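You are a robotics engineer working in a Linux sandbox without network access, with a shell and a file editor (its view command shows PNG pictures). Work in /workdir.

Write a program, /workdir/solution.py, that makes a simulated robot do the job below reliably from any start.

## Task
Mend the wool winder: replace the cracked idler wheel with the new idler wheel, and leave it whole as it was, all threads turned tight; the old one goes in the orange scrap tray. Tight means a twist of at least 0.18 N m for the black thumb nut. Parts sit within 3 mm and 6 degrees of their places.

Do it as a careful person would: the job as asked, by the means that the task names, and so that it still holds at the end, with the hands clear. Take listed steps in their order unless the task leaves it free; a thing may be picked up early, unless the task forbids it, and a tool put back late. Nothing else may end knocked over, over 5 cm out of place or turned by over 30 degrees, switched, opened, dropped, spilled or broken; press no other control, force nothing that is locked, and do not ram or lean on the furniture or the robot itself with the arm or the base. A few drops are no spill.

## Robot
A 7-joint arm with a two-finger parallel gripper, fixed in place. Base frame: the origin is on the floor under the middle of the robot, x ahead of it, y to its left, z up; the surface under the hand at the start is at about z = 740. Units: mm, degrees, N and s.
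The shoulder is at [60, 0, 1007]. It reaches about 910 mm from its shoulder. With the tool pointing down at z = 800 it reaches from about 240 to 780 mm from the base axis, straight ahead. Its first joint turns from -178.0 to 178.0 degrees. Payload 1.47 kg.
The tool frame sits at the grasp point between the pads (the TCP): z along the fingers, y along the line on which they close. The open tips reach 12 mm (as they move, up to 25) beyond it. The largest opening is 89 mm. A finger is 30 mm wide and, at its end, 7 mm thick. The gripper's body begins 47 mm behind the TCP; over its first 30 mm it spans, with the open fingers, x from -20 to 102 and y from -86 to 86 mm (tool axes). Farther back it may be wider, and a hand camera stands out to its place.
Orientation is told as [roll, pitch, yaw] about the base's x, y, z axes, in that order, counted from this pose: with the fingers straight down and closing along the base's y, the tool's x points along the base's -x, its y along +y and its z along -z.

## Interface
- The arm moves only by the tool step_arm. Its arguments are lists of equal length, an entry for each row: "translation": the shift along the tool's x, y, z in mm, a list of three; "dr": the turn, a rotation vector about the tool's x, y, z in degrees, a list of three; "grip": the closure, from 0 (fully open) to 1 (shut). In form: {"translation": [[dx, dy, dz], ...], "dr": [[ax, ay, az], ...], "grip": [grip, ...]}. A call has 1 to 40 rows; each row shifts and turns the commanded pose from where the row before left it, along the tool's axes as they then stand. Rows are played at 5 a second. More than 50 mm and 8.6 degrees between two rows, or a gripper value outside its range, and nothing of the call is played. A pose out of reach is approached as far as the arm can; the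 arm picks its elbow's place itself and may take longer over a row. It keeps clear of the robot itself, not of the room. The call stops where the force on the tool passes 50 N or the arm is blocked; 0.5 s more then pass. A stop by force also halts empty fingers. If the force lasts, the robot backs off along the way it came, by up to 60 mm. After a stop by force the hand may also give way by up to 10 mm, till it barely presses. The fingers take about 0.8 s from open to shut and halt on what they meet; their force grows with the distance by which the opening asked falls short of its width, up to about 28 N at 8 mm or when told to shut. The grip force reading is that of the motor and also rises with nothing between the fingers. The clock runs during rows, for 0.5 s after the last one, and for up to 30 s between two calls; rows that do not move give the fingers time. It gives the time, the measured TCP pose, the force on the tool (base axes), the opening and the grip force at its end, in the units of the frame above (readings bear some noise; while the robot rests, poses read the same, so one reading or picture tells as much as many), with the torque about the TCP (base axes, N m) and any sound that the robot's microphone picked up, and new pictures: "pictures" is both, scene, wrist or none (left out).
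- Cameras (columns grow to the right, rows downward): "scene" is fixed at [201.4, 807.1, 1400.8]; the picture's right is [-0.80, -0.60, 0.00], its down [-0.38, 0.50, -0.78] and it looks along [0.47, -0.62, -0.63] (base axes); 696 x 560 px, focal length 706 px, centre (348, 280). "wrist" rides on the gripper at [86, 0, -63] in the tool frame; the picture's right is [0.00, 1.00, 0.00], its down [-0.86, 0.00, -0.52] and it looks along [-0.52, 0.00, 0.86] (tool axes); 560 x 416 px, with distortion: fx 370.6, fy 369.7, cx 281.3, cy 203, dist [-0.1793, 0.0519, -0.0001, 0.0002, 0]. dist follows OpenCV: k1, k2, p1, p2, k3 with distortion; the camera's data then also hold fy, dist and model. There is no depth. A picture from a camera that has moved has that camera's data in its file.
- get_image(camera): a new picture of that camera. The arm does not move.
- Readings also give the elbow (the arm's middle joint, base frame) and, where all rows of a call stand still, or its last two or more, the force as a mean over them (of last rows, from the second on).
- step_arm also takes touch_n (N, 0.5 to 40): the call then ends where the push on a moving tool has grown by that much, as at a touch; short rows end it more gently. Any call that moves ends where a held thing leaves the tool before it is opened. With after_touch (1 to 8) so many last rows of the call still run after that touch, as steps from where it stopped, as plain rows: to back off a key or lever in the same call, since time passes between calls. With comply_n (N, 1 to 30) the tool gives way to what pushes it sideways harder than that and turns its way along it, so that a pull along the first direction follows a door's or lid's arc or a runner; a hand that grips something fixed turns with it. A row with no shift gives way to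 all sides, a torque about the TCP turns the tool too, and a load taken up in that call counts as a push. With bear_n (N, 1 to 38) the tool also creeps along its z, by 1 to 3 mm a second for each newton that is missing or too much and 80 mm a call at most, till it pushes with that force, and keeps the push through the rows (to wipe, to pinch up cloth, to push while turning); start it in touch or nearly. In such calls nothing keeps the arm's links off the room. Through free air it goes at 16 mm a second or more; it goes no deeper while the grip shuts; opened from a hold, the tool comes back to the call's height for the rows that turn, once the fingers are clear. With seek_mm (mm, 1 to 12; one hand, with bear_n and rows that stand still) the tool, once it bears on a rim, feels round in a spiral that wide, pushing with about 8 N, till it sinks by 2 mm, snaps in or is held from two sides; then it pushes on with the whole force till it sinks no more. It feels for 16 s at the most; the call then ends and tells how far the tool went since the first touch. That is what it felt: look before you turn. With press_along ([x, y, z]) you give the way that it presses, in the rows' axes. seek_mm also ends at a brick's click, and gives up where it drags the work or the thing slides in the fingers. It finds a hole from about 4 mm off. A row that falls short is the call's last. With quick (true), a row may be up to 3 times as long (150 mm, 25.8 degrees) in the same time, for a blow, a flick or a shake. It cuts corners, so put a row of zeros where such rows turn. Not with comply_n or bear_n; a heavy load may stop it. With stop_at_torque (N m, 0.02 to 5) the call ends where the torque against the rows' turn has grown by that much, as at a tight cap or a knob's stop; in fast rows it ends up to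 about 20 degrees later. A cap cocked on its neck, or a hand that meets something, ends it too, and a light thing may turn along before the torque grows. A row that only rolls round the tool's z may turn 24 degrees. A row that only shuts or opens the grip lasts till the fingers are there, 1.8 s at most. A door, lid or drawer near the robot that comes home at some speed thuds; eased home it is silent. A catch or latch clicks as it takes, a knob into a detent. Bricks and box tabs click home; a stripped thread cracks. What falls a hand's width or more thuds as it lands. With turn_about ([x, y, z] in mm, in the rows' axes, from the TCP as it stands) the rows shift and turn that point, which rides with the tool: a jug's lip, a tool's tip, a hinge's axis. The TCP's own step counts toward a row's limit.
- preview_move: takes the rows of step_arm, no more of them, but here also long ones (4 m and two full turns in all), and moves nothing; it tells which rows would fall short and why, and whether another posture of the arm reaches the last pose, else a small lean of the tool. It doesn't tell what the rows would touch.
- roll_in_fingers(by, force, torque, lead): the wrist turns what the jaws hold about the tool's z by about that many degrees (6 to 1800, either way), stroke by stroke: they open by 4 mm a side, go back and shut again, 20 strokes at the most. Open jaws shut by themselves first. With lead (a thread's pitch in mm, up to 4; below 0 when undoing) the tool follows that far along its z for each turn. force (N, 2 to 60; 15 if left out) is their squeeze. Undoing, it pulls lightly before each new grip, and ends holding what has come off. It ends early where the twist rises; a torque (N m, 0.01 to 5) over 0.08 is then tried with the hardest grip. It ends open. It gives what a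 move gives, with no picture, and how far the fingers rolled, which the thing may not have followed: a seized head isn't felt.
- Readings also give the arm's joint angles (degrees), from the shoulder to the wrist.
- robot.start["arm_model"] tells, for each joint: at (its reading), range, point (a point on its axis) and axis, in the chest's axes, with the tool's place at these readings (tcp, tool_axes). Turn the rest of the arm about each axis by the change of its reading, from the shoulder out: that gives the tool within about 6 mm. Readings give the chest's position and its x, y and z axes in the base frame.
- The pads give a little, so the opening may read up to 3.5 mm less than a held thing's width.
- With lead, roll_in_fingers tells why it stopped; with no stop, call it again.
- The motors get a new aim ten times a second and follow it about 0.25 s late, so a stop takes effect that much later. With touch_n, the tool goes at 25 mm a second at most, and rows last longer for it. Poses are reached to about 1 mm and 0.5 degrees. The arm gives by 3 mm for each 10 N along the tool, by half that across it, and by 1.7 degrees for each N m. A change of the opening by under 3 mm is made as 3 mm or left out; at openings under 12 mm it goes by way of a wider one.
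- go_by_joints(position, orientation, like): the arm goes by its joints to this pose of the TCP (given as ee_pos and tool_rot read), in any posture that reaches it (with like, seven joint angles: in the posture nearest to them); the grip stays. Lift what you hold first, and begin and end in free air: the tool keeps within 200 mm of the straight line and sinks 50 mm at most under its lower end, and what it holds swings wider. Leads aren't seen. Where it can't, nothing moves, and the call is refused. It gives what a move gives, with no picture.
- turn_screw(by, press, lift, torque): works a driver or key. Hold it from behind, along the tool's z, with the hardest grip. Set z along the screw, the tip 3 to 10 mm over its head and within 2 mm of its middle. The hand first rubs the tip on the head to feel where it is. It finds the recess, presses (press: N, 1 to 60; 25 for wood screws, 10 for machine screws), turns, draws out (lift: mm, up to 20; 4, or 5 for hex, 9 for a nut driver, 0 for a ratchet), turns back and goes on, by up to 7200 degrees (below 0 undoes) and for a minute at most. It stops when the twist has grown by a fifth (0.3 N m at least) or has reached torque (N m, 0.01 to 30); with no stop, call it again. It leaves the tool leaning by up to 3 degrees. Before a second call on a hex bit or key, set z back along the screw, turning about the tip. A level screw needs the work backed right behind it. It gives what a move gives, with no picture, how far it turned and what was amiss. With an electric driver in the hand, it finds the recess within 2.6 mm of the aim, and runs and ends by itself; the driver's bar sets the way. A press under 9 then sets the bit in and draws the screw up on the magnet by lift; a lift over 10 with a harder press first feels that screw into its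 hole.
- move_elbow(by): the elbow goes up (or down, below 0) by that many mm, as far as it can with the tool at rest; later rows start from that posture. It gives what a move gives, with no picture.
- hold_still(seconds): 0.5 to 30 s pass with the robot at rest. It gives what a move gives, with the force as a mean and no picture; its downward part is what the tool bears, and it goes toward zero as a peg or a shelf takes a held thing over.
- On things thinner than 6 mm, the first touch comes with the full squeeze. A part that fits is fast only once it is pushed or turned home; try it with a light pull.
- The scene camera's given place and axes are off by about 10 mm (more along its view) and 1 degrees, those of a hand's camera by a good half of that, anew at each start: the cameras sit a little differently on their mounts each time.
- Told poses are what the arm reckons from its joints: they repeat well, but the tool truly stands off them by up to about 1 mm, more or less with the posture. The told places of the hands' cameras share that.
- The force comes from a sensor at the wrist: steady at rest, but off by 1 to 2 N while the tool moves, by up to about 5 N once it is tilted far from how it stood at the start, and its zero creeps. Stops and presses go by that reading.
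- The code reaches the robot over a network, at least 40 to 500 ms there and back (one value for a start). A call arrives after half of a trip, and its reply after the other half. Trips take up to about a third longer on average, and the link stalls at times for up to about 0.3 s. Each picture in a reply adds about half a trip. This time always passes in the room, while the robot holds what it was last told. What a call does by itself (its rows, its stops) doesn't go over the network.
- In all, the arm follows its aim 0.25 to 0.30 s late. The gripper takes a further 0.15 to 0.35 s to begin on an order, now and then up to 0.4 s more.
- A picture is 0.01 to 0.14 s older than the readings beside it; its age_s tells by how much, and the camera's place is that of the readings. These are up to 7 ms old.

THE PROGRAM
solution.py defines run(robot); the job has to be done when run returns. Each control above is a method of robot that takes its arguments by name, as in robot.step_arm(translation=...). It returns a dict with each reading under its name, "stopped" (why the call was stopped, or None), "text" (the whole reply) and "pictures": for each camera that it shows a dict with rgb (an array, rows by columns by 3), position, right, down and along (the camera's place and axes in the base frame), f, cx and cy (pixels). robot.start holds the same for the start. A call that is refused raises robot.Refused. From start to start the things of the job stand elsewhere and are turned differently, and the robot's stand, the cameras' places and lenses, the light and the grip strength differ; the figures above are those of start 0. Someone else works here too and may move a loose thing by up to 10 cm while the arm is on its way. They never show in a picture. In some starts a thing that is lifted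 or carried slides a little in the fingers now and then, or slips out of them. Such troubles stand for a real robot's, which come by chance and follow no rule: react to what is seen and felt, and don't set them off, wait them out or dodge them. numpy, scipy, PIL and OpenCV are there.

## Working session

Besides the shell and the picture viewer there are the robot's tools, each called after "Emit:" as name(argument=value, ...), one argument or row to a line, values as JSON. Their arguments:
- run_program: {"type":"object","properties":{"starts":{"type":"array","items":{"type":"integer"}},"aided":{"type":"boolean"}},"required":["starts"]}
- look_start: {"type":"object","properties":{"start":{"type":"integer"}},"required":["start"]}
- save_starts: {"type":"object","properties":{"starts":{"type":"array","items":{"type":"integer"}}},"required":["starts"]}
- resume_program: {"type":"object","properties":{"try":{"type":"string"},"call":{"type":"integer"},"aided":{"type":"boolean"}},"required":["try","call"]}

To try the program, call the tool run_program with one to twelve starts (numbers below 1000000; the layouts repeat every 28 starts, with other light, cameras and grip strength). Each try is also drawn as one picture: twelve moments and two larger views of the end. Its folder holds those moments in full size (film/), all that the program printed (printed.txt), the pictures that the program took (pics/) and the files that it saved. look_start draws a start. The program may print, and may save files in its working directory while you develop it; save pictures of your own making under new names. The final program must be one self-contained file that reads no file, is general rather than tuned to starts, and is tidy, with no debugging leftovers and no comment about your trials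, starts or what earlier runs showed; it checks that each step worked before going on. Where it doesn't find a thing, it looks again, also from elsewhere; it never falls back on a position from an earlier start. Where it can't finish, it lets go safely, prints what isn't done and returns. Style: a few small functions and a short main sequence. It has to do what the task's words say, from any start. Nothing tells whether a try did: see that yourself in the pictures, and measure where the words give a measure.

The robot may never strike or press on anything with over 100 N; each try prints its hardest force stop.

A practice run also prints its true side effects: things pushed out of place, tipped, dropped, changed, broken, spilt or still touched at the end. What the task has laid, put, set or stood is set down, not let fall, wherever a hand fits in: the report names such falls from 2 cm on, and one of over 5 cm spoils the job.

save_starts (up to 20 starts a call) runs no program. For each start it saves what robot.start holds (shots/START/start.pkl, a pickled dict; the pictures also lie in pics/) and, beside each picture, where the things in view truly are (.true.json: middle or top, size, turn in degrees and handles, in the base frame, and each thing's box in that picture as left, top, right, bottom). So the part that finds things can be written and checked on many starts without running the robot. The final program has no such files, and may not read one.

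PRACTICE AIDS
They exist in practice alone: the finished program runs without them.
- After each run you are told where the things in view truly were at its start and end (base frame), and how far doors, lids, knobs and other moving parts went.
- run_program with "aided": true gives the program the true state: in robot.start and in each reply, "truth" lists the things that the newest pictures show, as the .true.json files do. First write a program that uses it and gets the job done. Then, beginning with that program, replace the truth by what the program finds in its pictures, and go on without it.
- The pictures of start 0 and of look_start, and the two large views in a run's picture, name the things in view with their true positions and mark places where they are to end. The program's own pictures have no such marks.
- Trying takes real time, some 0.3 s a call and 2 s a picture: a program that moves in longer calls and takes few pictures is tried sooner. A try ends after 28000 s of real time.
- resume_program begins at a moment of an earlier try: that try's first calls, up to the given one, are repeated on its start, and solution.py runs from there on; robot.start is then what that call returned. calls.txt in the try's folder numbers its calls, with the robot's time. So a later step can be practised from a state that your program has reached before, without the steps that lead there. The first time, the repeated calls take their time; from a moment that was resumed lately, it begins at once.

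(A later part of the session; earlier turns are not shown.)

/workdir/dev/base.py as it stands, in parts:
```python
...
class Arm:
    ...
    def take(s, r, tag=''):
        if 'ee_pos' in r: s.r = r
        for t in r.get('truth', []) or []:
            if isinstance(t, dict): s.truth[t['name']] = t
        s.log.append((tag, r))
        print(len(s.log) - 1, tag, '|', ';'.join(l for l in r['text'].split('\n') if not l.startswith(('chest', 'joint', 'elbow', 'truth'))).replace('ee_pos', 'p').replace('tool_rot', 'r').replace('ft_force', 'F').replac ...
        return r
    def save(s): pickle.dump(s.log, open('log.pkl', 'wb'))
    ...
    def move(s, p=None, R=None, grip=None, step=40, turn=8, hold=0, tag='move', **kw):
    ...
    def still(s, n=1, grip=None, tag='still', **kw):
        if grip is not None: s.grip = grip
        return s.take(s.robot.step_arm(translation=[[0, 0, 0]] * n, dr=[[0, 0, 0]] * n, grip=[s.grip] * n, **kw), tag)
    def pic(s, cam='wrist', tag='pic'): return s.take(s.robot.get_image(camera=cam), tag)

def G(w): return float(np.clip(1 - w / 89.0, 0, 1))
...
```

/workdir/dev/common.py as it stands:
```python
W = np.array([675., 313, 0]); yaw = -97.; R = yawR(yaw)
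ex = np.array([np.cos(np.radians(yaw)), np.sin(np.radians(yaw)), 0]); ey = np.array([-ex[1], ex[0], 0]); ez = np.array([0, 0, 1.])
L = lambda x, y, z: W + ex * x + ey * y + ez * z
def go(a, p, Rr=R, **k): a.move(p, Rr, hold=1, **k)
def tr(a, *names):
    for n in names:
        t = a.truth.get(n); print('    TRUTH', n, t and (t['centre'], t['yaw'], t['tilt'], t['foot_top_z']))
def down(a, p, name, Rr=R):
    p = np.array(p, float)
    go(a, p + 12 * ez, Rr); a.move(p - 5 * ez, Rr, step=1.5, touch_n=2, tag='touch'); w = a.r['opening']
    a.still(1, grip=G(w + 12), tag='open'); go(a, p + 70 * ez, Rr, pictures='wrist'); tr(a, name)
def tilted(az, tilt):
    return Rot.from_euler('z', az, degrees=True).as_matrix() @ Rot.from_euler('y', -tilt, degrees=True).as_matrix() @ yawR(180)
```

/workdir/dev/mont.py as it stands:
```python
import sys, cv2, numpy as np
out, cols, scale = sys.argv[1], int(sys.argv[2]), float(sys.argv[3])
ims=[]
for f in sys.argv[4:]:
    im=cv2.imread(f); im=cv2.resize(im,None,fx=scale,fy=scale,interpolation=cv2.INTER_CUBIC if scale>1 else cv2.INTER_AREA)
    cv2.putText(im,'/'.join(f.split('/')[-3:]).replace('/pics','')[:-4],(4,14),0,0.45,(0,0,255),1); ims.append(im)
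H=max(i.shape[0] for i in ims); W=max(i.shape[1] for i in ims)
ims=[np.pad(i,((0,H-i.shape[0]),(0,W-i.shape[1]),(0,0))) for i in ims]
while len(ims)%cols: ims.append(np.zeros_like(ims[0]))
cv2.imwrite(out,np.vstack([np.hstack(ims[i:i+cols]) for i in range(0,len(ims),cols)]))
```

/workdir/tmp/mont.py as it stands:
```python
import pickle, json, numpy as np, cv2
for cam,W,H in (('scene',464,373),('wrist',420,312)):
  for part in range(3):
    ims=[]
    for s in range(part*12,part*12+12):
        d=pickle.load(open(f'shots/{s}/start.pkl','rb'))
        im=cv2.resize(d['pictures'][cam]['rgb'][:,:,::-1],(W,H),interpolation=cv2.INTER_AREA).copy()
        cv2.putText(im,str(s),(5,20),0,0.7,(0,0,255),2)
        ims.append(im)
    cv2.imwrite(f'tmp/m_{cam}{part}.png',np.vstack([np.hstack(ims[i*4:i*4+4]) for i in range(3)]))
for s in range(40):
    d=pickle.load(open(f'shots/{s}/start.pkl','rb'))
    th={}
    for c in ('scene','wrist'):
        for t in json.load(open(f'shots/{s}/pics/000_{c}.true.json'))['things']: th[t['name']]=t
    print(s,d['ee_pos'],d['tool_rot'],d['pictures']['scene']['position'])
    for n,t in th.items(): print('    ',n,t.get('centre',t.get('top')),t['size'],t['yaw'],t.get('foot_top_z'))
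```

Emit:
resume_program(
  try="004_start0",
  call=26,
  aided=true,
)

```text
start 0: the program ran to its end; ended at 305 s after 41 calls; force stops 0; side effects: wd idler is still touched; picture: runs/005_start0/film.png
truly, at the start (base frame, mm): wool winder base middle [675.0, 313.0, 791.0], turned -97.0 degrees; crank wheel middle [684.0, 387.0, 784.0], turned -97.0 degrees; cone spindle middle [670.0, 265.0, 795.0], turned -97.0 degrees; new idler wheel middle [632.0, 583.0, 751.0], turned -91.0 degrees; wheel guard middle [675.0, 313.0, 782.0], turned -97.0 degrees; blue winding cone middle [670.0, 265.0, 850.0], turned -97.0 degrees; black thumb nut middle [675.0, 313.0, 793.0], turned -97.0 degrees; cracked idler wheel middle [675.0, 313.0, 770.0], turned -97.0 degrees; orange scrap tray inside top [642.0, 62.0, 744.0], turned -99.0 degrees; orange scrap tray middle [642.0, 62.0, 755.0], turned -99.0 degrees
truly, at the end (base frame, mm): wool winder base middle [675.0, 313.0, 791.0], turned -97.0 degrees; crank wheel middle [684.0, 387.0, 784.0], turned -97.0 degrees; new idler wheel middle [604.0, 554.0, 808.0], turned -91.0 degrees; wheel guard middle [537.0, 420.0, 744.0], turned -97.0 degrees; blue winding cone middle [494.0, 234.0, 784.0], turned -97.0 degrees; black thumb nut middle [526.0, 332.0, 746.0], turned -97.0 degrees; cracked idler wheel middle [642.0, 61.0, 751.0], turned -97.0 degrees; white spares dish middle [633.0, 583.0, 744.0], turned -91.0 degrees; winder leaflet middle [868.0, 374.0, 873.0], turned -88.0 degrees
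.9 313.3 791.1];r:[-0.1 0.2 -97.0];F:[-0.1 -0.2 0.0];mean force:[0.09 -0.12 -0.14];T:[0.01 0.0 0.01];o:50.8;gf:27.6
25 pull | t:275.3;p:[675.3 313.5 793.9];r:[-0.4 -0.2 -97.0];F:[0.3 0.0 0.1];mean force:[0.04 -0.22 -0.09];T:[0.0 0.05 0.01];o:50.8;gf:27.3
26 pull | t:276.7;p:[675.0 313.3 796.8];r:[0.3 -0.2 -97.0];F:[0.0 -0.1 -0.4];mean force:[0.08 -0.17 -0.24];T:[0.0 0.01 -0.01];o:50.8;gf:26.9
27 move | t:278.0;p:[674.6 312.7 849.8];r:[-0.1 0.1 -97.0];F:[0.3 -0.1 -0.1];T:[0.01 0.06 0.01];o:50.8;gf:27.1
    TRUTH cracked idler wheel ([675.0, 312.0, 832.0], -97.0, 1, [824.0, 839.0])
28 move | t:279.5;p:[675.2 312.6 900.2];r:[-0.1 0.1 -97.0];F:[0.0 -0.2 -0.2];T:[0.03 0.01 0.01];o:50.8;gf:27.2
29 move | t:282.0;p:[642.9 61.9 899.9];r:[0.0 0.1 -97.0];F:[0.2 -0.2 -0.1];T:[0.02 0.04 0.01];o:50.8;gf:27.8
30 move | t:283.5;p:[642.0 62.8 781.0];r:[0.1 0.0 -97.0];F:[0.3 -0.2 -0.2];T:[0.01 0.06 0.01];o:50.8;gf:27.4
31 touch | t:286.5;p:[641.9 61.7 769.4];r:[0.1 0.0 -97.0];F:[0.0 -0.2 0.6];T:[0.0 0.03 0.0];o:50.8;gf:27.5;stopped in row 11:the force on the tool changed by as much as was asked; the commanded pose now lies on the row's line as far along as the tool got
32 open | t:288.0;p:[641.9 61.7 769.4];r:[0.1 0.0 -97.0];F:[0.1 -0.1 0.1];mean force:[0.17 -0.22 0.32];T:[0.01 0.04 0.01];o:62.9;gf:0.2
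33 move | t:289.4;p:[642.2 61.7 839.0];r:[0.1 0.0 -97.0];F:[0.1 -0.4 0.1];T:[0.05 0.04 0.0];o:62.9;gf:0.1
    TRUTH cracked idler wheel ([642.0, 61.0, 751.0], -97.0, 0, [744.0, 758.0])
34 move | t:290.9;p:[642.5 62.7 900.1];r:[-0.1 0.0 -97.0];F:[0.1 -0.2 0.2];T:[0.03 0.03 0.0];o:62.9;gf:0.1
35 move | t:293.1;p:[499.4 198.9 949.4];r:[-0.1 -0.1 -97.0];F:[0.1 -0.3 0.0];T:[0.04 0.03 0.01];o:62.9;gf:0.2
36 move | t:295.4;p:[479.6 439.8 950.3];r:[-0.1 -0.1 -97.0];F:[-0.1 -0.1 0.2];T:[0.02 0.01 0.0];o:74.8;gf:0.0
37 move | t:297.7;p:[520.0 470.0 900.3];r:[0.3 35.3 -134.2];F:[-0.6 -0.2 0.3];T:[-0.02 -0.02 -0.02];o:74.8;gf:0.1
38 move | t:299.8;p:[600.4 550.8 829.7];r:[-0.3 34.9 -134.6];F:[-0.3 -0.4 0.3];T:[-0.01 0.02 -0.01];o:74.8;gf:0.0
39 move | t:301.4;p:[628.9 579.5 772.8];r:[-0.3 34.8 -134.6];F:[-0.3 -0.3 0.4];T:[-0.02 -0.01 -0.01];o:74.8;gf:0.1
40 grip new | t:303.7;p:[628.7 579.9 773.3];r:[0.0 34.9 -134.4];F:[-0.6 -0.4 0.3];mean force:[-0.5 -0.32 0.28];T:[-0.03 -0.05 -0.04];o:51.7;gf:27.6
41 move | t:305.1;p:[600.9 550.2 830.3];r:[0.0 35.0 -134.5];F:[-0.5 -0.2 -0.5];T:[0.0 -0.03 -0.03];o:51.7;gf:27.6
    TRUTH new idler wheel ([605.0, 553.0, 808.0], -91.0, 0, [801.0, 815.0])
```

```bash
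cd /workdir; head -30 runs/005_start0/printed.txt | cut -c1-150 | grep -v "^[0-9]* move"; ls runs/005_start0/pics/*wrist.png | wc -l; P=runs/005_start0/pics; python3 dev/mont.py tmp/a.png 4 0.8 $(ls $P/*wrist.png | tail -18 | sed -n '2p;4p;6p;7p;8p;10p;11p;13p;14p;15p;17p;18p')
```

```text
0 start | t:233.0;p:[675.7 313.1 855.0];r:[-0.3 -0.9 -95.5];F:[0.1 -0.1 0.5];T:[0.01 0.04 0.01];o:26.5;gf:28.3
4 touch | t:240.6;p:[526.3 332.0 767.1];r:[0.0 0.1 -97.0];F:[0.1 0.1 0.6];T:[-0.01 0.02 0.0];o:26.5;gf:28.3;stopped in row 11:the force on the tool ch
5 open | t:242.0;p:[526.3 332.1 767.1];r:[0.3 -0.3 -97.0];F:[0.0 -0.1 0.3];mean force:[0.16 -0.21 0.36];T:[-0.01 0.03 0.01];o:38.8;gf:0.0
    TRUTH black thumb nut ([526.0, 332.0, 746.0], -97.0, 0, [740.0, 753.0])
10 grip guard | t:250.5;p:[675.0 313.1 800.6];r:[-0.1 0.1 -97.0];F:[-0.2 -0.3 0.2];mean force:[-0.07 -0.2 0.32];T:[0.01 -0.01 0.0];o:58.0;gf:28.1
11 pull | t:251.9;p:[674.6 313.2 802.8];r:[0.3 -0.3 -97.0];F:[0.0 0.0 -0.2];mean force:[0.17 -0.18 -0.16];T:[-0.02 0.02 0.0];o:58.0;gf:28.4
12 pull | t:253.3;p:[674.9 312.9 805.9];r:[-0.1 0.1 -97.0];F:[0.1 -0.1 0.0];mean force:[0.07 -0.09 -0.24];T:[0.0 0.04 0.01];o:58.0;gf:27.8
    TRUTH wheel guard ([675.0, 313.0, 862.0], -97.0, 1, [858.0, 866.0])
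16 touch | t:261.4;p:[537.2 420.0 762.0];r:[0.3 -0.3 -97.0];F:[0.2 0.2 0.3];T:[-0.05 0.05 0.0];o:58.0;gf:27.8;stopped in row 12:the force on the tool 
17 open | t:262.8;p:[537.2 420.0 762.0];r:[0.3 -0.3 -97.0];F:[-0.1 -0.2 0.6];mean force:[0.19 -0.18 0.54];T:[0.01 0.01 0.01];o:70.0;gf:0.0
    TRUTH wheel guard ([537.0, 420.0, 744.0], -97.0, 0, [740.0, 748.0])
23 grip idler | t:272.6;p:[675.0 313.5 788.2];r:[0.3 -0.2 -97.0];F:[0.2 -0.4 0.2];mean force:[-0.02 -0.22 0.41];T:[0.01 0.03 0.0];o:50.8;gf:27.8
24 pull | t:274.0;p:[674.9 313.3 791.1];r:[-0.1 0.2 -97.0];F:[-0.1 -0.2 0.0];mean force:[0.09 -0.12 -0.14];T:[0.01 0.0 0.01];o:50.8;gf:27.6
25 pull | t:275.3;p:[675.3 313.5 793.9];r:[-0.4 -0.2 -97.0];F:[0.3 0.0 0.1];mean force:[0.04 -0.22 -0.09];T:[0.0 0.05 0.01];o:50.8;gf:27.3
26 pull | t:276.7;p:[675.0 313.3 796.8];r:[0.3 -0.2 -97.0];F:[0.0 -0.1 -0.4];mean force:[0.08 -0.17 -0.24];T:[0.0 0.01 -0.01];o:50.8;gf:26.9
19
```

View /workdir/tmp/a.png

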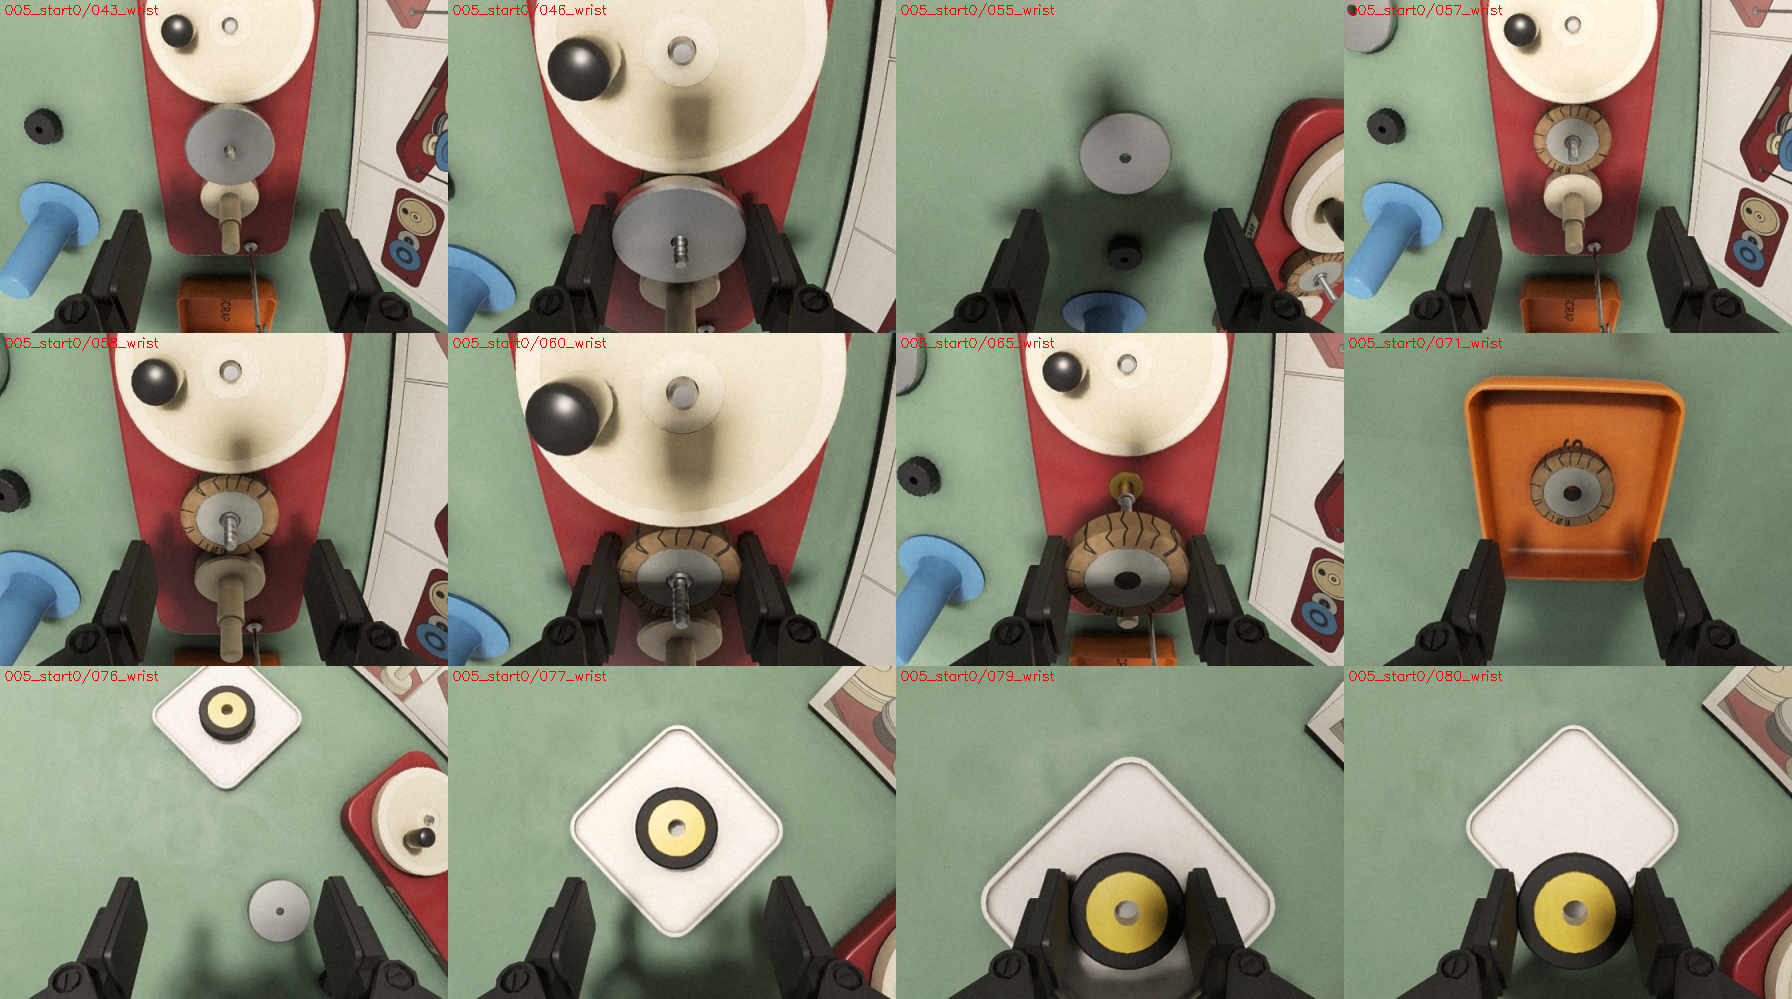

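```bash
cd /workdir; cat > dev/e4.py <<'E'
def run(robot):
    a = Arm(robot); a.grip = 1
    Rt = a.R; off = np.array([628.7, 579.9, 773.3]) - [633, 583, 751]
    spot = np.array([500, 520, 747.])
    go(a, spot + off + 60 * ez, Rt); down(a, spot + off, 'new idler wheel', Rt)
    go(a, [500, 520, 850], R, grip=G(66), pictures='wrist')
    c = np.array(a.truth['new idler wheel']['centre'])
    go(a, [c[0], c[1], 765]); a.still(1, grip=1, pictures='wrist')
    go(a, [c[0], c[1], 880]); go(a, L(0, 0, 880), pictures='wrist'); tr(a, 'new idler wheel')
    for dx, dy in ((2, 0), (0, 2), (1, 0), (0, 0)):
        go(a, L(dx, dy, 828), pictures='wrist'); tr(a, 'new idler wheel')
        a.move(L(dx, dy, 783), R, step=2, touch_n=3, tag='insert %s %s' % (dx, dy), pictures='wrist'); tr(a, 'new idler wheel')
    a.still(1, grip=G(64)); go(a, L(0, 0, 880), pictures='wrist'); tr(a, 'new idler wheel')
    go(a, [537, 420, 880], grip=G(72)); go(a, [537, 420, 762.3]); a.still(1, grip=1, pictures='wrist')
    go(a, [537, 420, 880]); go(a, L(0, 0, 880), pictures='wrist')
    for dx, dy in ((2, 0), (0, 2), (1, 0), (0, 0)):
        go(a, L(dx, dy, 826), pictures='wrist'); tr(a, 'wheel guard')
        a.move(L(dx, dy, 795), R, step=2, touch_n=3, tag='insert %s %s' % (dx, dy), pictures='wrist'); tr(a, 'wheel guard')
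    a.save()
E
cat dev/base.py dev/common.py dev/e4.py > solution.py; tail -1 runs/005_start0/calls.txt
```

```text
67 305.1 s step_arm
```

Emit:
resume_program(
  try="005_start0",
  call=67,
  aided=true,
)

```text
start 0: the program ran to its end; ended at 379 s after 33 calls; force stops 0; side effects: wd guard is still touched; picture: runs/006_start0/film.png
truly, at the start (base frame, mm): wool winder base middle [675.0, 313.0, 791.0], turned -97.0 degrees; crank wheel middle [684.0, 387.0, 784.0], turned -97.0 degrees; cone spindle middle [670.0, 265.0, 795.0], turned -97.0 degrees; new idler wheel middle [632.0, 583.0, 751.0], turned -91.0 degrees; wheel guard middle [675.0, 313.0, 782.0], turned -97.0 degrees; blue winding cone middle [670.0, 265.0, 850.0], turned -97.0 degrees; black thumb nut middle [675.0, 313.0, 793.0], turned -97.0 degrees; cracked idler wheel middle [675.0, 313.0, 770.0], turned -97.0 degrees; orange scrap tray inside top [642.0, 62.0, 744.0], turned -99.0 degrees; orange scrap tray middle [642.0, 62.0, 755.0], turned -99.0 degrees
truly, at the end (base frame, mm): wool winder base middle [675.0, 313.0, 791.0], turned -97.0 degrees; crank wheel middle [684.0, 387.0, 784.0], turned -97.0 degrees; cone spindle middle [670.0, 265.0, 795.0], turned -97.0 degrees; new idler wheel middle [675.0, 312.0, 770.0], turned -91.0 degrees; wheel guard middle [676.0, 314.0, 783.0], turned -97.0 degrees; blue winding cone middle [494.0, 234.0, 784.0], turned -97.0 degrees; black thumb nut middle [526.0, 332.0, 746.0], turned -97.0 degrees; cracked idler wheel middle [642.0, 61.0, 751.0], turned -97.0 degrees; orange scrap tray inside top [642.0, 62.0, 744.0], turned -99.0 degrees; winder leaflet middle [868.0, 374.0, 873.0], turned -88.0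 degrees; orange scrap tray middle [642.0, 62.0, 755.0], turned -99.0 degrees; white spares dish middle [633.0, 583.0, 744.0], turned -91.0 degrees
0.0 0.0 -96.9];F:[-0.1 -0.2 0.2];T:[0.04 0.03 0.0];o:71.5;gf:0.1
23 still | t:356.4;p:[537.0 418.9 762.2];r:[0.0 0.0 -97.0];F:[0.2 -0.3 0.1];mean force:[0.06 -0.39 0.27];T:[0.06 0.06 0.0];o:58.0;gf:27.0
24 move | t:358.0;p:[537.4 420.6 880.7];r:[0.1 0.0 -96.9];F:[0.0 -0.4 -0.5];T:[0.06 0.04 0.01];o:58.0;gf:27.4
25 move | t:360.1;p:[674.2 312.3 879.8];r:[0.1 -0.2 -97.0];F:[-0.2 -0.2 -0.4];T:[0.03 0.01 0.0];o:58.0;gf:28.2
26 move | t:361.5;p:[674.3 311.7 825.5];r:[-0.1 0.0 -97.0];F:[-0.1 -0.1 -0.1];T:[0.04 0.04 0.0];o:58.0;gf:27.4
    TRUTH wheel guard ([674.0, 312.0, 807.0], -97.0, 0, [803.0, 811.0])
27 insert 2 0 | t:365.5;p:[674.9 311.6 800.5];r:[-0.2 0.1 -97.0];F:[0.1 -0.6 0.9];T:[0.07 0.03 0.0];o:58.0;gf:27.5;stopped in row 16:the force on the tool changed by as much as was asked; the commanded pose now lies on the row's line as far along as the tool got
    TRUTH wheel guard ([675.0, 312.0, 783.0], -97.0, 0, [778.0, 787.0])
28 move | t:366.8;p:[676.4 312.8 826.3];r:[0.1 -0.2 -97.0];F:[-0.1 -0.3 -0.5];T:[0.03 0.01 0.0];o:58.0;gf:28.0
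    TRUTH wheel guard ([677.0, 313.0, 808.0], -97.0, 0, [804.0, 812.0])
29 insert 0 2 | t:368.6;p:[676.3 312.6 820.0];r:[0.1 -0.3 -97.0];F:[-0.4 -0.5 0.2];T:[0.01 0.06 0.0];o:58.0;gf:27.6;stopped in row 6:the force on the tool changed by as much as was asked; the commanded pose now lies on the row's line as far along as the tool got
    TRUTH wheel guard ([676.0, 313.0, 802.0], -97.0, 0, [798.0, 806.0])
30 move | t:369.9;p:[675.4 312.2 826.0];r:[0.1 0.4 -97.0];F:[0.1 -0.2 -0.4];T:[0.02 0.05 -0.01];o:58.0;gf:27.5
    TRUTH wheel guard ([676.0, 313.0, 808.0], -97.0, 0, [804.0, 812.0])
31 insert 1 0 | t:373.9;p:[675.7 312.5 800.7];r:[-0.3 0.1 -97.0];F:[0.0 -0.2 0.7];T:[0.0 0.06 -0.01];o:58.0;gf:27.4;stopped in row 16:the force on the tool changed by as much as was asked; the commanded pose now lies on the row's line as far along as the tool got
    TRUTH wheel guard ([676.0, 313.0, 783.0], -97.0, 0, [778.0, 787.0])
32 move | t:375.1;p:[674.1 312.8 826.7];r:[0.0 -0.3 -97.0];F:[0.0 -0.3 -0.5];T:[0.04 0.02 -0.01];o:58.0;gf:27.3
    TRUTH wheel guard ([674.0, 313.0, 808.0], -97.0, 0, [804.0, 813.0])
33 insert 0 0 | t:379.1;p:[675.6 312.7 800.7];r:[0.3 0.0 -97.0];F:[-0.2 -0.4 0.2];T:[0.03 0.02 -0.01];o:58.0;gf:27.2;stopped in row 15:the force on the tool changed by as much as was asked; the commanded pose now lies on the row's line as far along as the tool got
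    TRUTH wheel guard ([676.0, 314.0, 783.0], -97.0, 0, [778.0, 787.0])
```

```bash
cd /workdir; head -36 runs/006_start0/printed.txt | cut -c1-130 | grep -E "TRUTH|insert|touch|still|^1[0-9] "; P=runs/006_start0/pics; ls $P/*wrist.png | wc -l;  python3 dev/mont.py tmp/a.png 4 0.8 $(ls $P/*wrist.png | tail -23 | sed -n '4p;5p;12p;13p;15p;16p;18p;23p')
```

```text
3 touch | t:311.0;p:[495.6 516.5 769.2];r:[0.0 35.0 -134.5];F:[-0.3 0.1 0.4];T:[-0.03 -0.03 -0.05];o:51.7;gf:27.8;stopped in row 1
    TRUTH new idler wheel ([499.0, 520.0, 747.0], -91.0, 0, [740.0, 754.0])
8 still | t:319.9;p:[499.7 519.7 765.2];r:[-0.1 0.0 -97.1];F:[-0.1 -0.5 0.3];mean force:[0.09 -0.17 0.27];T:[0.04 0.03 0.01];o:51.
10 move | t:324.1;p:[676.0 313.5 880.0];r:[0.0 0.0 -97.0];F:[0.4 -0.7 -0.3];T:[0.08 0.09 0.0];o:51.7;gf:27.8
    TRUTH new idler wheel ([676.0, 313.0, 862.0], -91.0, 0, [855.0, 869.0])
11 move | t:325.5;p:[674.9 311.2 828.4];r:[0.1 0.0 -97.0];F:[0.0 -0.5 -0.3];T:[0.06 0.03 0.0];o:51.7;gf:27.1
    TRUTH new idler wheel ([675.0, 311.0, 810.0], -91.0, 0, [803.0, 817.0])
12 insert 2 0 | t:329.4;p:[674.9 312.4 798.9];r:[0.0 0.1 -96.9];F:[1.8 2.0 -2.1];T:[0.12 -0.01 -0.01];o:51.7;gf:28.4;stopped in ro
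    TRUTH new idler wheel ([675.0, 312.0, 781.0], -91.0, 0, [773.0, 788.0])
13 move | t:330.8;p:[676.6 311.7 830.5];r:[0.0 0.0 -97.0];F:[0.3 -0.2 -0.4];T:[0.02 0.07 -0.01];o:51.7;gf:27.8
    TRUTH new idler wheel ([677.0, 312.0, 812.0], -91.0, 0, [805.0, 819.0])
14 insert 0 2 | t:334.8;p:[677.0 311.9 803.5];r:[0.0 0.0 -97.0];F:[0.0 -0.5 0.6];T:[0.1 0.02 0.01];o:51.7;gf:27.7;stopped in row 1
    TRUTH new idler wheel ([677.0, 312.0, 786.0], -91.0, 0, [778.0, 793.0])
15 move | t:336.2;p:[674.8 311.9 828.5];r:[0.0 0.0 -97.0];F:[0.1 -0.4 -0.4];T:[0.05 0.04 0.0];o:51.7;gf:27.5
    TRUTH new idler wheel ([675.0, 312.0, 810.0], -91.0, 0, [803.0, 817.0])
16 insert 1 0 | t:340.2;p:[674.9 312.3 798.6];r:[0.0 0.0 -97.0];F:[1.3 0.9 -1.1];T:[0.07 0.01 0.0];o:51.7;gf:27.6;stopped in row 1
    TRUTH new idler wheel ([675.0, 312.0, 781.0], -91.0, 0, [773.0, 788.0])
17 move | t:341.7;p:[675.0 312.3 829.6];r:[0.0 0.0 -97.0];F:[-0.1 -0.1 -0.3];T:[0.01 0.02 0.01];o:51.7;gf:27.7
    TRUTH new idler wheel ([675.0, 312.0, 811.0], -91.0, 0, [804.0, 819.0])
18 insert 0 0 | t:347.4;p:[674.9 312.5 788.3];r:[0.0 0.0 -97.0];F:[0.0 -0.2 0.6];T:[0.05 0.03 0.0];o:51.7;gf:27.7;stopped in row 2
    TRUTH new idler wheel ([675.0, 312.0, 770.0], -91.0, 0, [763.0, 777.0])
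19 still | t:348.8;p:[674.8 312.5 788.2];r:[0.0 0.0 -97.0];F:[0.1 -0.5 0.1];mean force:[0.0 -0.47 0.35];T:[0.07 0.04 0.0];o:63.6;g
    TRUTH new idler wheel ([675.0, 312.0, 770.0], -91.0, 0, [763.0, 777.0])
23 still | t:356.4;p:[537.0 418.9 762.2];r:[0.0 0.0 -97.0];F:[0.2 -0.3 0.1];mean force:[0.06 -0.39 0.27];T:[0.06 0.06 0.0];o:58.0;
24
```

View /workdir/tmp/a.png

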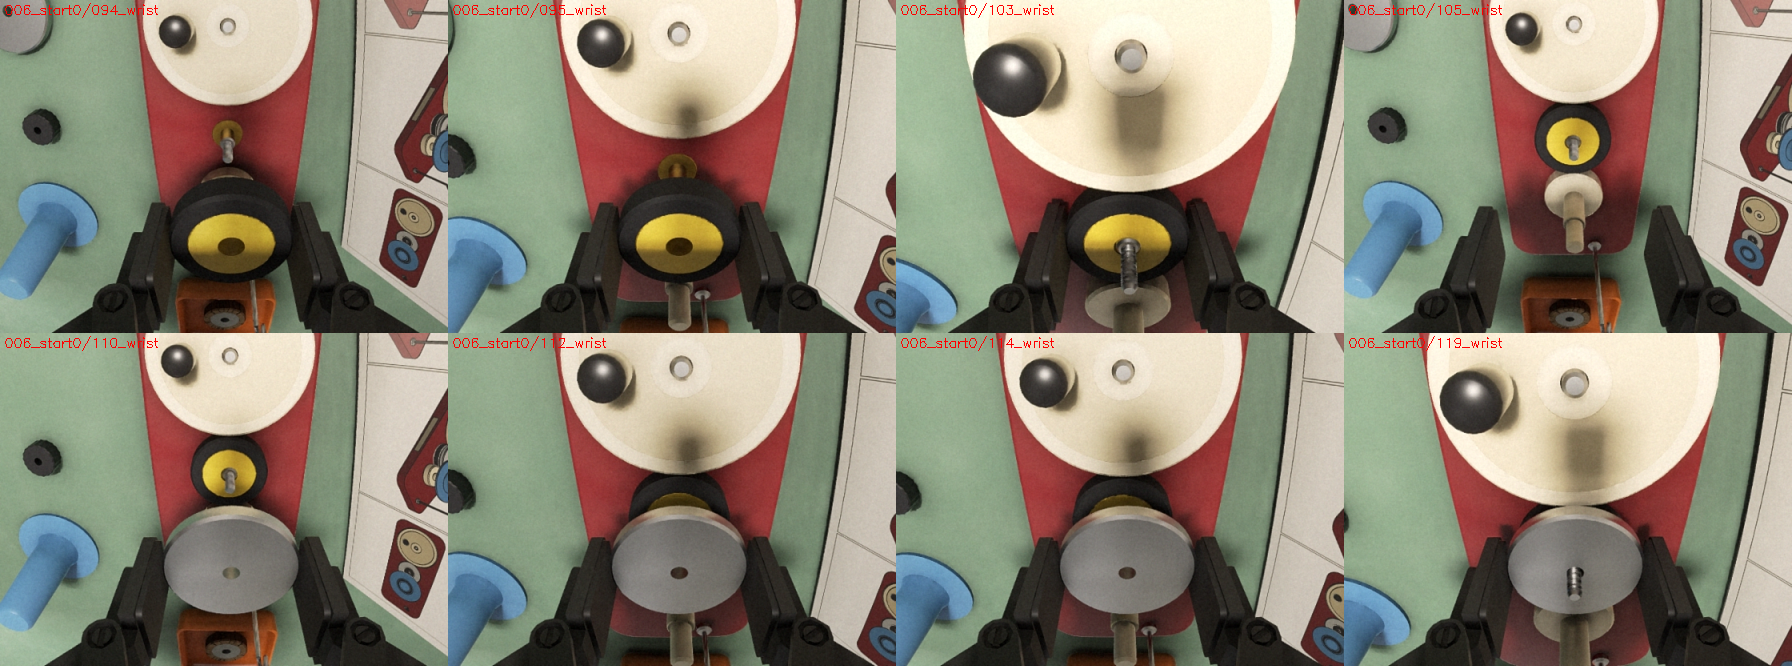

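```bash
cd /workdir; cat > dev/e5.py <<'E'
def run(robot):
    a = Arm(robot); a.grip = 1
    a.still(1, grip=G(70)); go(a, L(0, 0, 880), pictures='wrist'); tr(a, 'wheel guard')
    go(a, [526.3, 332, 880], grip=G(42)); go(a, [526.3, 332, 767.1]); a.still(1, grip=1, pictures='wrist')
    go(a, [526.3, 332, 880]); go(a, L(0, 0, 880), pictures='wrist')
    for dx, dy in ((2, 0), (0, 2), (1, 0), (0, 0)):
        go(a, L(dx, dy, 832), pictures='wrist'); tr(a, 'black thumb nut')
        a.move(L(dx, dy, 812), R, step=2, touch_n=3, tag='insert %s %s' % (dx, dy), pictures='wrist'); tr(a, 'black thumb nut')
    a.still(3, bear_n=5, seek_mm=3, tag='seek', pictures='wrist'); tr(a, 'black thumb nut')
    for i in range(5):
        r = a.take(robot.roll_in_fingers(by=720, lead=1.0, force=25, torque=0.25), 'roll')
        a.pic(); tr(a, 'black thumb nut')
        if r['stopped']: break
    a.still(1, grip=1)
    for i in range(6):
        a.take(robot.step_arm(translation=[[0, 0, 0]] * 3, dr=[[0, 0, 1.5], [0, 0, 0], [0, 0, 0]], grip=[1] * 3), 'twist')
        if abs(a.r['ft_torque'][2]) > 0.28: break
    a.pic(); tr(a, 'black thumb nut', 'wool winder base')
    a.still(1, grip=G(42))
    a.save()
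E
cat dev/base.py dev/common.py dev/e5.py > solution.py; tail -1 runs/006_start0/calls.txt
```

```text
100 379.1 s step_arm
```

Emit:
resume_program(
  try="006_start0",
  call=100,
  aided=true,
)

```text
start 0: the program ran to its end; ended at 579 s after 28 calls; force stops 0; side effects: none; picture: runs/007_start0/film.png
truly, at the start (base frame, mm): wool winder base middle [675.0, 313.0, 791.0], turned -97.0 degrees; crank wheel middle [684.0, 387.0, 784.0], turned -97.0 degrees; cone spindle middle [670.0, 265.0, 795.0], turned -97.0 degrees; new idler wheel middle [632.0, 583.0, 751.0], turned -91.0 degrees; wheel guard middle [675.0, 313.0, 782.0], turned -97.0 degrees; blue winding cone middle [670.0, 265.0, 850.0], turned -97.0 degrees; black thumb nut middle [675.0, 313.0, 793.0], turned -97.0 degrees; cracked idler wheel middle [675.0, 313.0, 770.0], turned -97.0 degrees; orange scrap tray inside top [642.0, 62.0, 744.0], turned -99.0 degrees; orange scrap tray middle [642.0, 62.0, 755.0], turned -99.0 degrees
truly, at the end (base frame, mm): wool winder base middle [674.0, 312.0, 791.0], turned -97.0 degrees; crank wheel middle [683.0, 386.0, 784.0], turned -97.0 degrees; cone spindle middle [669.0, 264.0, 795.0], turned -97.0 degrees; new idler wheel middle [674.0, 312.0, 770.0], turned -91.0 degrees; wheel guard middle [675.0, 313.0, 782.0], turned -97.0 degrees; blue winding cone middle [494.0, 234.0, 784.0], turned -97.0 degrees; black thumb nut middle [674.0, 312.0, 793.0], turned -105.0 degrees; cracked idler wheel middle [642.0, 61.0, 751.0], turned -97.0 degrees; orange scrap tray inside top [642.0, 62.0, 744.0], turned -99.0 degrees; winder leaflet middle [868.0, 374.0, 873.0], turned -88.0 degrees; orange scrap tray middle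 [642.0, 62.0, 755.0], turned -99.0 degrees; white spares dish middle [633.0, 583.0, 744.0], turned -91.0 degrees
 0.0];o:26.5;gf:27.8
    TRUTH black thumb nut ([675.0, 313.0, 812.0], -97.0, 0, [805.0, 818.0])
15 insert 0 0 | t:404.3;p:[675.4 313.6 825.4];r:[0.0 0.0 -97.1];F:[-0.2 -0.3 0.8];T:[0.02 0.04 0.01];o:26.5;gf:28.4;stopped in row 6:the force on the tool changed by as much as was asked; the commanded pose now lies on the row's line as far along as the tool got
    TRUTH black thumb nut ([676.0, 314.0, 805.0], -97.0, 0, [798.0, 812.0])
16 seek | t:409.3;p:[674.1 311.9 819.6];r:[-0.1 -0.1 -97.1];F:[0.8 0.3 0.8];mean force:[-0.24 -0.3 4.3];T:[0.04 -0.02 -0.01];o:26.5;gf:27.4;the tool went since the first touch:[-1.7 -1.7 -6.0];stopped in row 3:it sank and bears again or is held from two sides; the commanded pose is now the measured one
    TRUTH black thumb nut ([674.0, 312.0, 799.0], -97.0, 0, [792.0, 805.0])
17 roll | t:453.2;p:[674.2 312.7 816.7];r:[0.1 -0.5 82.8];F:[-0.1 -0.4 -0.2];mean force:[0.12 -0.3 -0.13];T:[0.06 0.01 -0.01];o:40.7;gf:0.1;fingers rolled:720.0;strokes:5
18 pic | taken
    TRUTH black thumb nut ([674.0, 312.0, 797.0], -97.0, 0, [790.0, 803.0])
19 roll | t:507.6;p:[673.0 311.7 814.8];r:[-0.1 -0.5 82.4];F:[-0.1 -0.2 0.0];mean force:[0.29 0.1 -0.17];T:[0.02 0.02 -0.01];o:40.7;gf:0.1;fingers rolled:720.0;strokes:5
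20 pic | taken
    TRUTH black thumb nut ([674.0, 312.0, 795.0], -98.0, 0, [788.0, 801.0])
21 roll | t:561.1;p:[674.3 312.0 813.4];r:[0.0 -0.7 82.2];F:[0.1 -0.2 0.2];mean force:[-0.09 -0.31 0.18];T:[0.0 0.06 -0.01];o:40.7;gf:0.1;fingers rolled:720.0;strokes:5
22 pic | taken
    TRUTH black thumb nut ([674.0, 312.0, 793.0], -98.0, 0, [786.0, 799.0])
23 roll | t:574.1;p:[674.2 312.0 813.3];r:[0.0 -0.7 76.8];F:[0.1 -0.1 0.4];mean force:[0.06 -0.21 0.25];T:[0.0 0.07 -0.01];o:40.7;gf:0.1;fingers rolled:1.0;strokes:2;stopped:the twist at the wrist rose to the torque asked for
24 pic | taken
    TRUTH black thumb nut ([674.0, 312.0, 793.0], -104.0, 0, [786.0, 799.0])
25 still | t:575.9;p:[674.2 312.0 813.3];r:[0.0 -0.7 76.8];F:[-0.7 -0.7 0.8];mean force:[0.03 -0.3 0.4];T:[0.04 0.06 0.0];o:26.7;gf:27.5
26 twist | t:577.2;p:[674.2 312.1 813.3];r:[0.0 -0.7 75.9];F:[-0.2 -0.4 0.5];mean force:[0.25 -0.25 0.47];T:[0.07 0.01 0.34];o:26.7;gf:28.1
27 pic | taken
    TRUTH black thumb nut ([674.0, 312.0, 793.0], -105.0, 0, [786.0, 799.0])
    TRUTH wool winder base ([674.0, 312.0, 791.0], -97.0, 0, [740.0, 843.0])
28 still | t:579.0;p:[674.2 312.0 813.3];r:[0.0 -0.7 75.3];F:[0.1 -0.5 0.2];mean force:[0.11 -0.19 0.29];T:[0.05 0.05 0.0];o:42.0;gf:0.0
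```

```bash
cd /workdir; cat runs/007_start0/printed.txt | sed 's/the force on the tool changed.*//' | cut -c1-330 | grep -vE "^[0-9]+ (move|pic)"
```

```text
0 start | t:379.1;p:[675.7 312.7 800.5];r:[0.3 0.0 -97.0];F:[-0.2 -0.4 0.2];T:[0.03 0.02 -0.01];o:58.0;gf:28.0;stopped in row 15:
1 still | t:380.5;p:[675.7 312.8 800.5];r:[0.3 0.0 -97.0];F:[-0.1 -0.5 0.0];mean force:[0.07 -0.43 0.22];T:[0.06 0.01 0.0];o:70.0;gf:0.0
    TRUTH wheel guard ([676.0, 314.0, 782.0], -97.0, 0, [778.0, 786.0])
5 still | t:386.8;p:[527.0 331.8 766.8];r:[0.1 -0.2 -97.2];F:[0.3 -0.7 0.1];mean force:[0.24 -0.43 0.17];T:[0.1 0.07 0.0];o:26.5;gf:27.6
    TRUTH black thumb nut ([675.0, 311.0, 812.0], -97.0, 0, [805.0, 819.0])
9 insert 2 0 | t:393.9;p:[674.9 310.1 825.5];r:[0.0 0.0 -97.1];F:[-0.2 -0.3 0.7];T:[0.0 0.03 0.0];o:26.5;gf:28.2;stopped in row 7:
    TRUTH black thumb nut ([675.0, 311.0, 805.0], -97.0, 0, [798.0, 812.0])
    TRUTH black thumb nut ([677.0, 313.0, 811.0], -97.0, 0, [804.0, 818.0])
11 insert 0 2 | t:397.1;p:[677.4 313.5 825.4];r:[0.0 0.0 -97.1];F:[0.1 -0.5 0.4];T:[0.03 0.04 -0.01];o:26.5;gf:28.0;stopped in row 6:
    TRUTH black thumb nut ([677.0, 314.0, 805.0], -97.0, 0, [798.0, 812.0])
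    TRUTH black thumb nut ([674.0, 312.0, 811.0], -97.0, 0, [805.0, 818.0])
13 insert 1 0 | t:400.8;p:[674.6 312.2 819.7];r:[0.0 0.0 -96.6];F:[0.8 -0.3 0.7];T:[0.06 0.05 -0.01];o:26.5;gf:27.7;stopped in row 8:
    TRUTH black thumb nut ([675.0, 313.0, 799.0], -97.0, 0, [792.0, 805.0])
    TRUTH black thumb nut ([675.0, 313.0, 812.0], -97.0, 0, [805.0, 818.0])
15 insert 0 0 | t:404.3;p:[675.4 313.6 825.4];r:[0.0 0.0 -97.1];F:[-0.2 -0.3 0.8];T:[0.02 0.04 0.01];o:26.5;gf:28.4;stopped in row 6:
    TRUTH black thumb nut ([676.0, 314.0, 805.0], -97.0, 0, [798.0, 812.0])
16 seek | t:409.3;p:[674.1 311.9 819.6];r:[-0.1 -0.1 -97.1];F:[0.8 0.3 0.8];mean force:[-0.24 -0.3 4.3];T:[0.04 -0.02 -0.01];o:26.5;gf:27.4;the tool went since the first touch:[-1.7 -1.7 -6.0];stopped in row 3:it sank and bears again or is held from two sides; the commanded pose is now the measured one
    TRUTH black thumb nut ([674.0, 312.0, 799.0], -97.0, 0, [792.0, 805.0])
17 roll | t:453.2;p:[674.2 312.7 816.7];r:[0.1 -0.5 82.8];F:[-0.1 -0.4 -0.2];mean force:[0.12 -0.3 -0.13];T:[0.06 0.01 -0.01];o:40.7;gf:0.1;fingers rolled:720.0;strokes:5
    TRUTH black thumb nut ([674.0, 312.0, 797.0], -97.0, 0, [790.0, 803.0])
19 roll | t:507.6;p:[673.0 311.7 814.8];r:[-0.1 -0.5 82.4];F:[-0.1 -0.2 0.0];mean force:[0.29 0.1 -0.17];T:[0.02 0.02 -0.01];o:40.7;gf:0.1;fingers rolled:720.0;strokes:5
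    TRUTH black thumb nut ([674.0, 312.0, 795.0], -98.0, 0, [788.0, 801.0])
21 roll | t:561.1;p:[674.3 312.0 813.4];r:[0.0 -0.7 82.2];F:[0.1 -0.2 0.2];mean force:[-0.09 -0.31 0.18];T:[0.0 0.06 -0.01];o:40.7;gf:0.1;fingers rolled:720.0;strokes:5
    TRUTH black thumb nut ([674.0, 312.0, 793.0], -98.0, 0, [786.0, 799.0])
23 roll | t:574.1;p:[674.2 312.0 813.3];r:[0.0 -0.7 76.8];F:[0.1 -0.1 0.4];mean force:[0.06 -0.21 0.25];T:[0.0 0.07 -0.01];o:40.7;gf:0.1;fingers rolled:1.0;strokes:2;stopped:the twist at the wrist rose to the torque asked for
    TRUTH black thumb nut ([674.0, 312.0, 793.0], -104.0, 0, [786.0, 799.0])
25 still | t:575.9;p:[674.2 312.0 813.3];r:[0.0 -0.7 76.8];F:[-0.7 -0.7 0.8];mean force:[0.03 -0.3 0.4];T:[0.04 0.06 0.0];o:26.7;gf:27.5
26 twist | t:577.2;p:[674.2 312.1 813.3];r:[0.0 -0.7 75.9];F:[-0.2 -0.4 0.5];mean force:[0.25 -0.25 0.47];T:[0.07 0.01 0.34];o:26.7;gf:28.1
    TRUTH black thumb nut ([674.0, 312.0, 793.0], -105.0, 0, [786.0, 799.0])
    TRUTH wool winder base ([674.0, 312.0, 791.0], -97.0, 0, [740.0, 843.0])
28 still | t:579.0;p:[674.2 312.0 813.3];r:[0.0 -0.7 75.3];F:[0.1 -0.5 0.2];mean force:[0.11 -0.19 0.29];T:[0.05 0.05 0.0];o:42.0;gf:0.0
```

```bash
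cd /workdir; cat > dev/e6.py <<'E'
def run(robot):
    a = Arm(robot)
    a.move([500, 300, 1000], R); a.move([640, 180, 900], R, hold=2)
    p0 = a.p; R0 = a.R; cmd = np.zeros(3)
    def st(d, n=1, hold=1, **k):
        d = np.array(d, float); cmd[:] += d
        r = robot.step_arm(translation=[list(d / n)] * n + [[0, 0, 0]] * hold, dr=[[0, 0, 0]] * (n + hold), grip=[0] * (n + hold), **k)
        print('cmd', cmd.round(1), 'err', (R0.T @ (np.array(r['ee_pos']) - p0) - cmd).round(1), r['tool_rot'], r['t'])
    for i in range(5): st([0.3, 0, 0])
    for i in range(5): st([-0.3, 0, 0])
    for i in range(4): st([0, 0.3, 0])
    for i in range(4): st([0, -0.3, 0])
    for i in range(3):
        st([0, 0, 40]); st([0, 0, 10], 5, 0, touch_n=3); st([0, 0, 10], 5, 0, touch_n=3); st([0, 0, -60], 2)
    st([0, 0, 0], hold=5); st([0, 0, 0], hold=5)
    for by in (100, -60, 100):
        a.take(robot.move_elbow(by=by), 'elbow'); print(a.r['elbow'], a.r['joint angles'])
    r = robot.preview_move(translation=[[0, 300, 0]], dr=[[0, 0, 0]], grip=[0]); print(r)
E
cat dev/base.py dev/common.py dev/e6.py > solution.py
```

```text
(no output)
```

Emit:
run_program(
  starts=[0],
)

```text
start 0: the program ran to its end; ended at 54 s after 38 calls; force stops 0; side effects: none; picture: runs/008_start0/film.png
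truly, at the start (base frame, mm): wool winder base middle [675.0, 313.0, 791.0], turned -97.0 degrees; crank wheel middle [684.0, 387.0, 784.0], turned -97.0 degrees; cone spindle middle [670.0, 265.0, 795.0], turned -97.0 degrees; new idler wheel middle [632.0, 583.0, 751.0], turned -91.0 degrees; wheel guard middle [675.0, 313.0, 782.0], turned -97.0 degrees; blue winding cone middle [670.0, 265.0, 850.0], turned -97.0 degrees; black thumb nut middle [675.0, 313.0, 793.0], turned -97.0 degrees; cracked idler wheel middle [675.0, 313.0, 770.0], turned -97.0 degrees; orange scrap tray inside top [642.0, 62.0, 744.0], turned -99.0 degrees; orange scrap tray middle [642.0, 62.0, 755.0], turned -99.0 degrees
truly, at the end (base frame, mm): wool winder base middle [675.0, 313.0, 791.0], turned -97.0 degrees; crank wheel middle [684.0, 387.0, 784.0], turned -97.0 degrees; cone spindle middle [670.0, 265.0, 795.0], turned -97.0 degrees; new idler wheel middle [632.0, 583.0, 751.0], turned -91.0 degrees; wheel guard middle [675.0, 313.0, 782.0], turned -97.0 degrees; blue winding cone middle [670.0, 265.0, 850.0], turned -97.0 degrees; black thumb nut middle [675.0, 313.0, 793.0], turned -97.0 degrees; cracked idler wheel middle [675.0, 313.0, 770.0], turned -97.0 degrees; orange scrap tray inside top [642.0, 62.0, 744.0], turned -99.0 degrees; orange scrap tray middle [642.0, 62.0, 755.0], turned -99.0 degrees; winder leaflet middle [868.0, 374.0, 873.0], turned -88.0 degrees; white spares dish middle [632.0, 583.0, 744.0], turned -91.0 degrees

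cmd [0.6 0.  0. ] err [ 1.1 -0.   0.1] [0.0, 0.1, -97.0] 14.8
cmd [0.3 0.  0. ] err [ 1.4 -0.   0.1] [0.0, 0.1, -97.0] 15.9
cmd [-0.  0.  0.] err [ 1.7 -0.   0.1] [0.0, 0.1, -97.0] 17.1
cmd [-0.   0.3  0. ] err [1.1 0.6 0. ] [0.0, 0.1, -97.0] 18.2
cmd [-0.   0.6  0. ] err [1.1 0.3 0. ] [0.0, 0.1, -97.0] 19.4
cmd [-0.   0.9  0. ] err [ 1.1 -0.   0. ] [0.0, 0.1, -97.0] 20.6
cmd [-0.   1.2  0. ] err [ 1.1 -0.3  0. ] [0.0, 0.1, -97.0] 21.7
cmd [-0.   0.9  0. ] err [ 1.1 -0.   0. ] [0.0, 0.1, -97.0] 22.9
cmd [-0.   0.6  0. ] err [1.1 0.3 0. ] [0.0, 0.1, -97.0] 24.1
cmd [-0.   0.3  0. ] err [1.1 0.6 0. ] [0.0, 0.1, -97.0] 25.2
cmd [-0. -0.  0.] err [1.1 0.9 0. ] [0.0, 0.1, -97.0] 26.4
cmd [-0. -0. 40.] err [1.3 0.3 0.4] [-0.1, 0.1, -97.0] 27.5
cmd [-0. -0. 50.] err [1.5 0.2 0.1] [0.0, 0.1, -97.0] 29.3
cmd [-0. -0. 60.] err [1.1 0.5 0.1] [-0.1, 0.1, -97.0] 31.0
cmd [-0. -0.  0.] err [ 0.7  0.2 -0.4] [0.0, 0.1, -97.0] 32.4
cmd [-0. -0. 40.] err [ 1.4 -0.3  0.4] [-0.1, 0.1, -97.0] 33.5
cmd [-0. -0. 50.] err [ 1.   0.3 -0.1] [0.0, 0.1, -97.0] 35.3
cmd [-0. -0. 60.] err [0.6 0.3 0.5] [-0.1, 0.1, -97.0] 37.0
cmd [-0. -0.  0.] err [ 1.4 -0.1  0.2] [0.0, 0.1, -97.0] 38.3
cmd [-0. -0. 40.] err [ 1.  -0.5  0.2] [-0.1, 0.1, -97.0] 39.5
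cmd [-0. -0. 50.] err [ 0.9 -0.  -0.1] [0.0, 0.1, -97.0] 41.3
cmd [-0. -0. 60.] err [ 1.   0.5 -0.2] [0.0, 0.1, -97.0] 43.1
cmd [-0. -0.  0.] err [0.8 0.  0.1] [0.0, 0.1, -97.0] 44.4
cmd [-0. -0.  0.] err [ 1.  -0.1  0.4] [0.0, 0.1, -97.0] 46.5
cmd [-0. -0.  0.] err [ 1.  -0.1  0.4] [0.0, 0.1, -97.0] 48.4
3 elbow | t:49.6;p:[638.9 179.5 899.1];r:[0.0 0.1 -97.0];F:[0.0 -0.1 0.0];T:[0.0 -0.01 0.0];o:88.8;gf:0.0;out of reach approached as far as the arm can:row 1
[229.0, 105.0, 1228.9] [39.2, 32.7, -28.6, 87.5, 16.8, 64.1, -75.9]
4 elbow | t:51.3;p:[638.8 179.9 899.5];r:[0.0 0.1 -97.0];F:[0.0 0.2 0.1];T:[-0.04 0.02 0.0];o:88.8;gf:0.0
[214.3, 194.0, 1172.1] [63.1, 52.3, -69.7, 84.8, 49.6, 77.4, -93.1]
5 elbow | t:53.2;p:[639.3 179.6 899.9];r:[0.1 0.0 -97.0];F:[-0.4 -0.4 0.1];T:[0.05 -0.06 0.0];o:88.8;gf:0.0;out of reach approached as far as the arm can:row 1
[239.9, 61.8, 1235.9] [19.8, 29.7, -3.3, 87.8, 1.8, 62.5, -66.9]
{'stopped': None, 'text': 'would fall short: row 1 (row 1: the arm is stretched; short by 188.0 mm and 0.0 degrees; no clear posture reaches the last pose from here)', 'would fall short': 'row 1 (row 1: the arm is stretched; short by 188.0 mm and 0.0 degrees; no clear posture reaches the last pose from here)', 'pictures': {}}
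```

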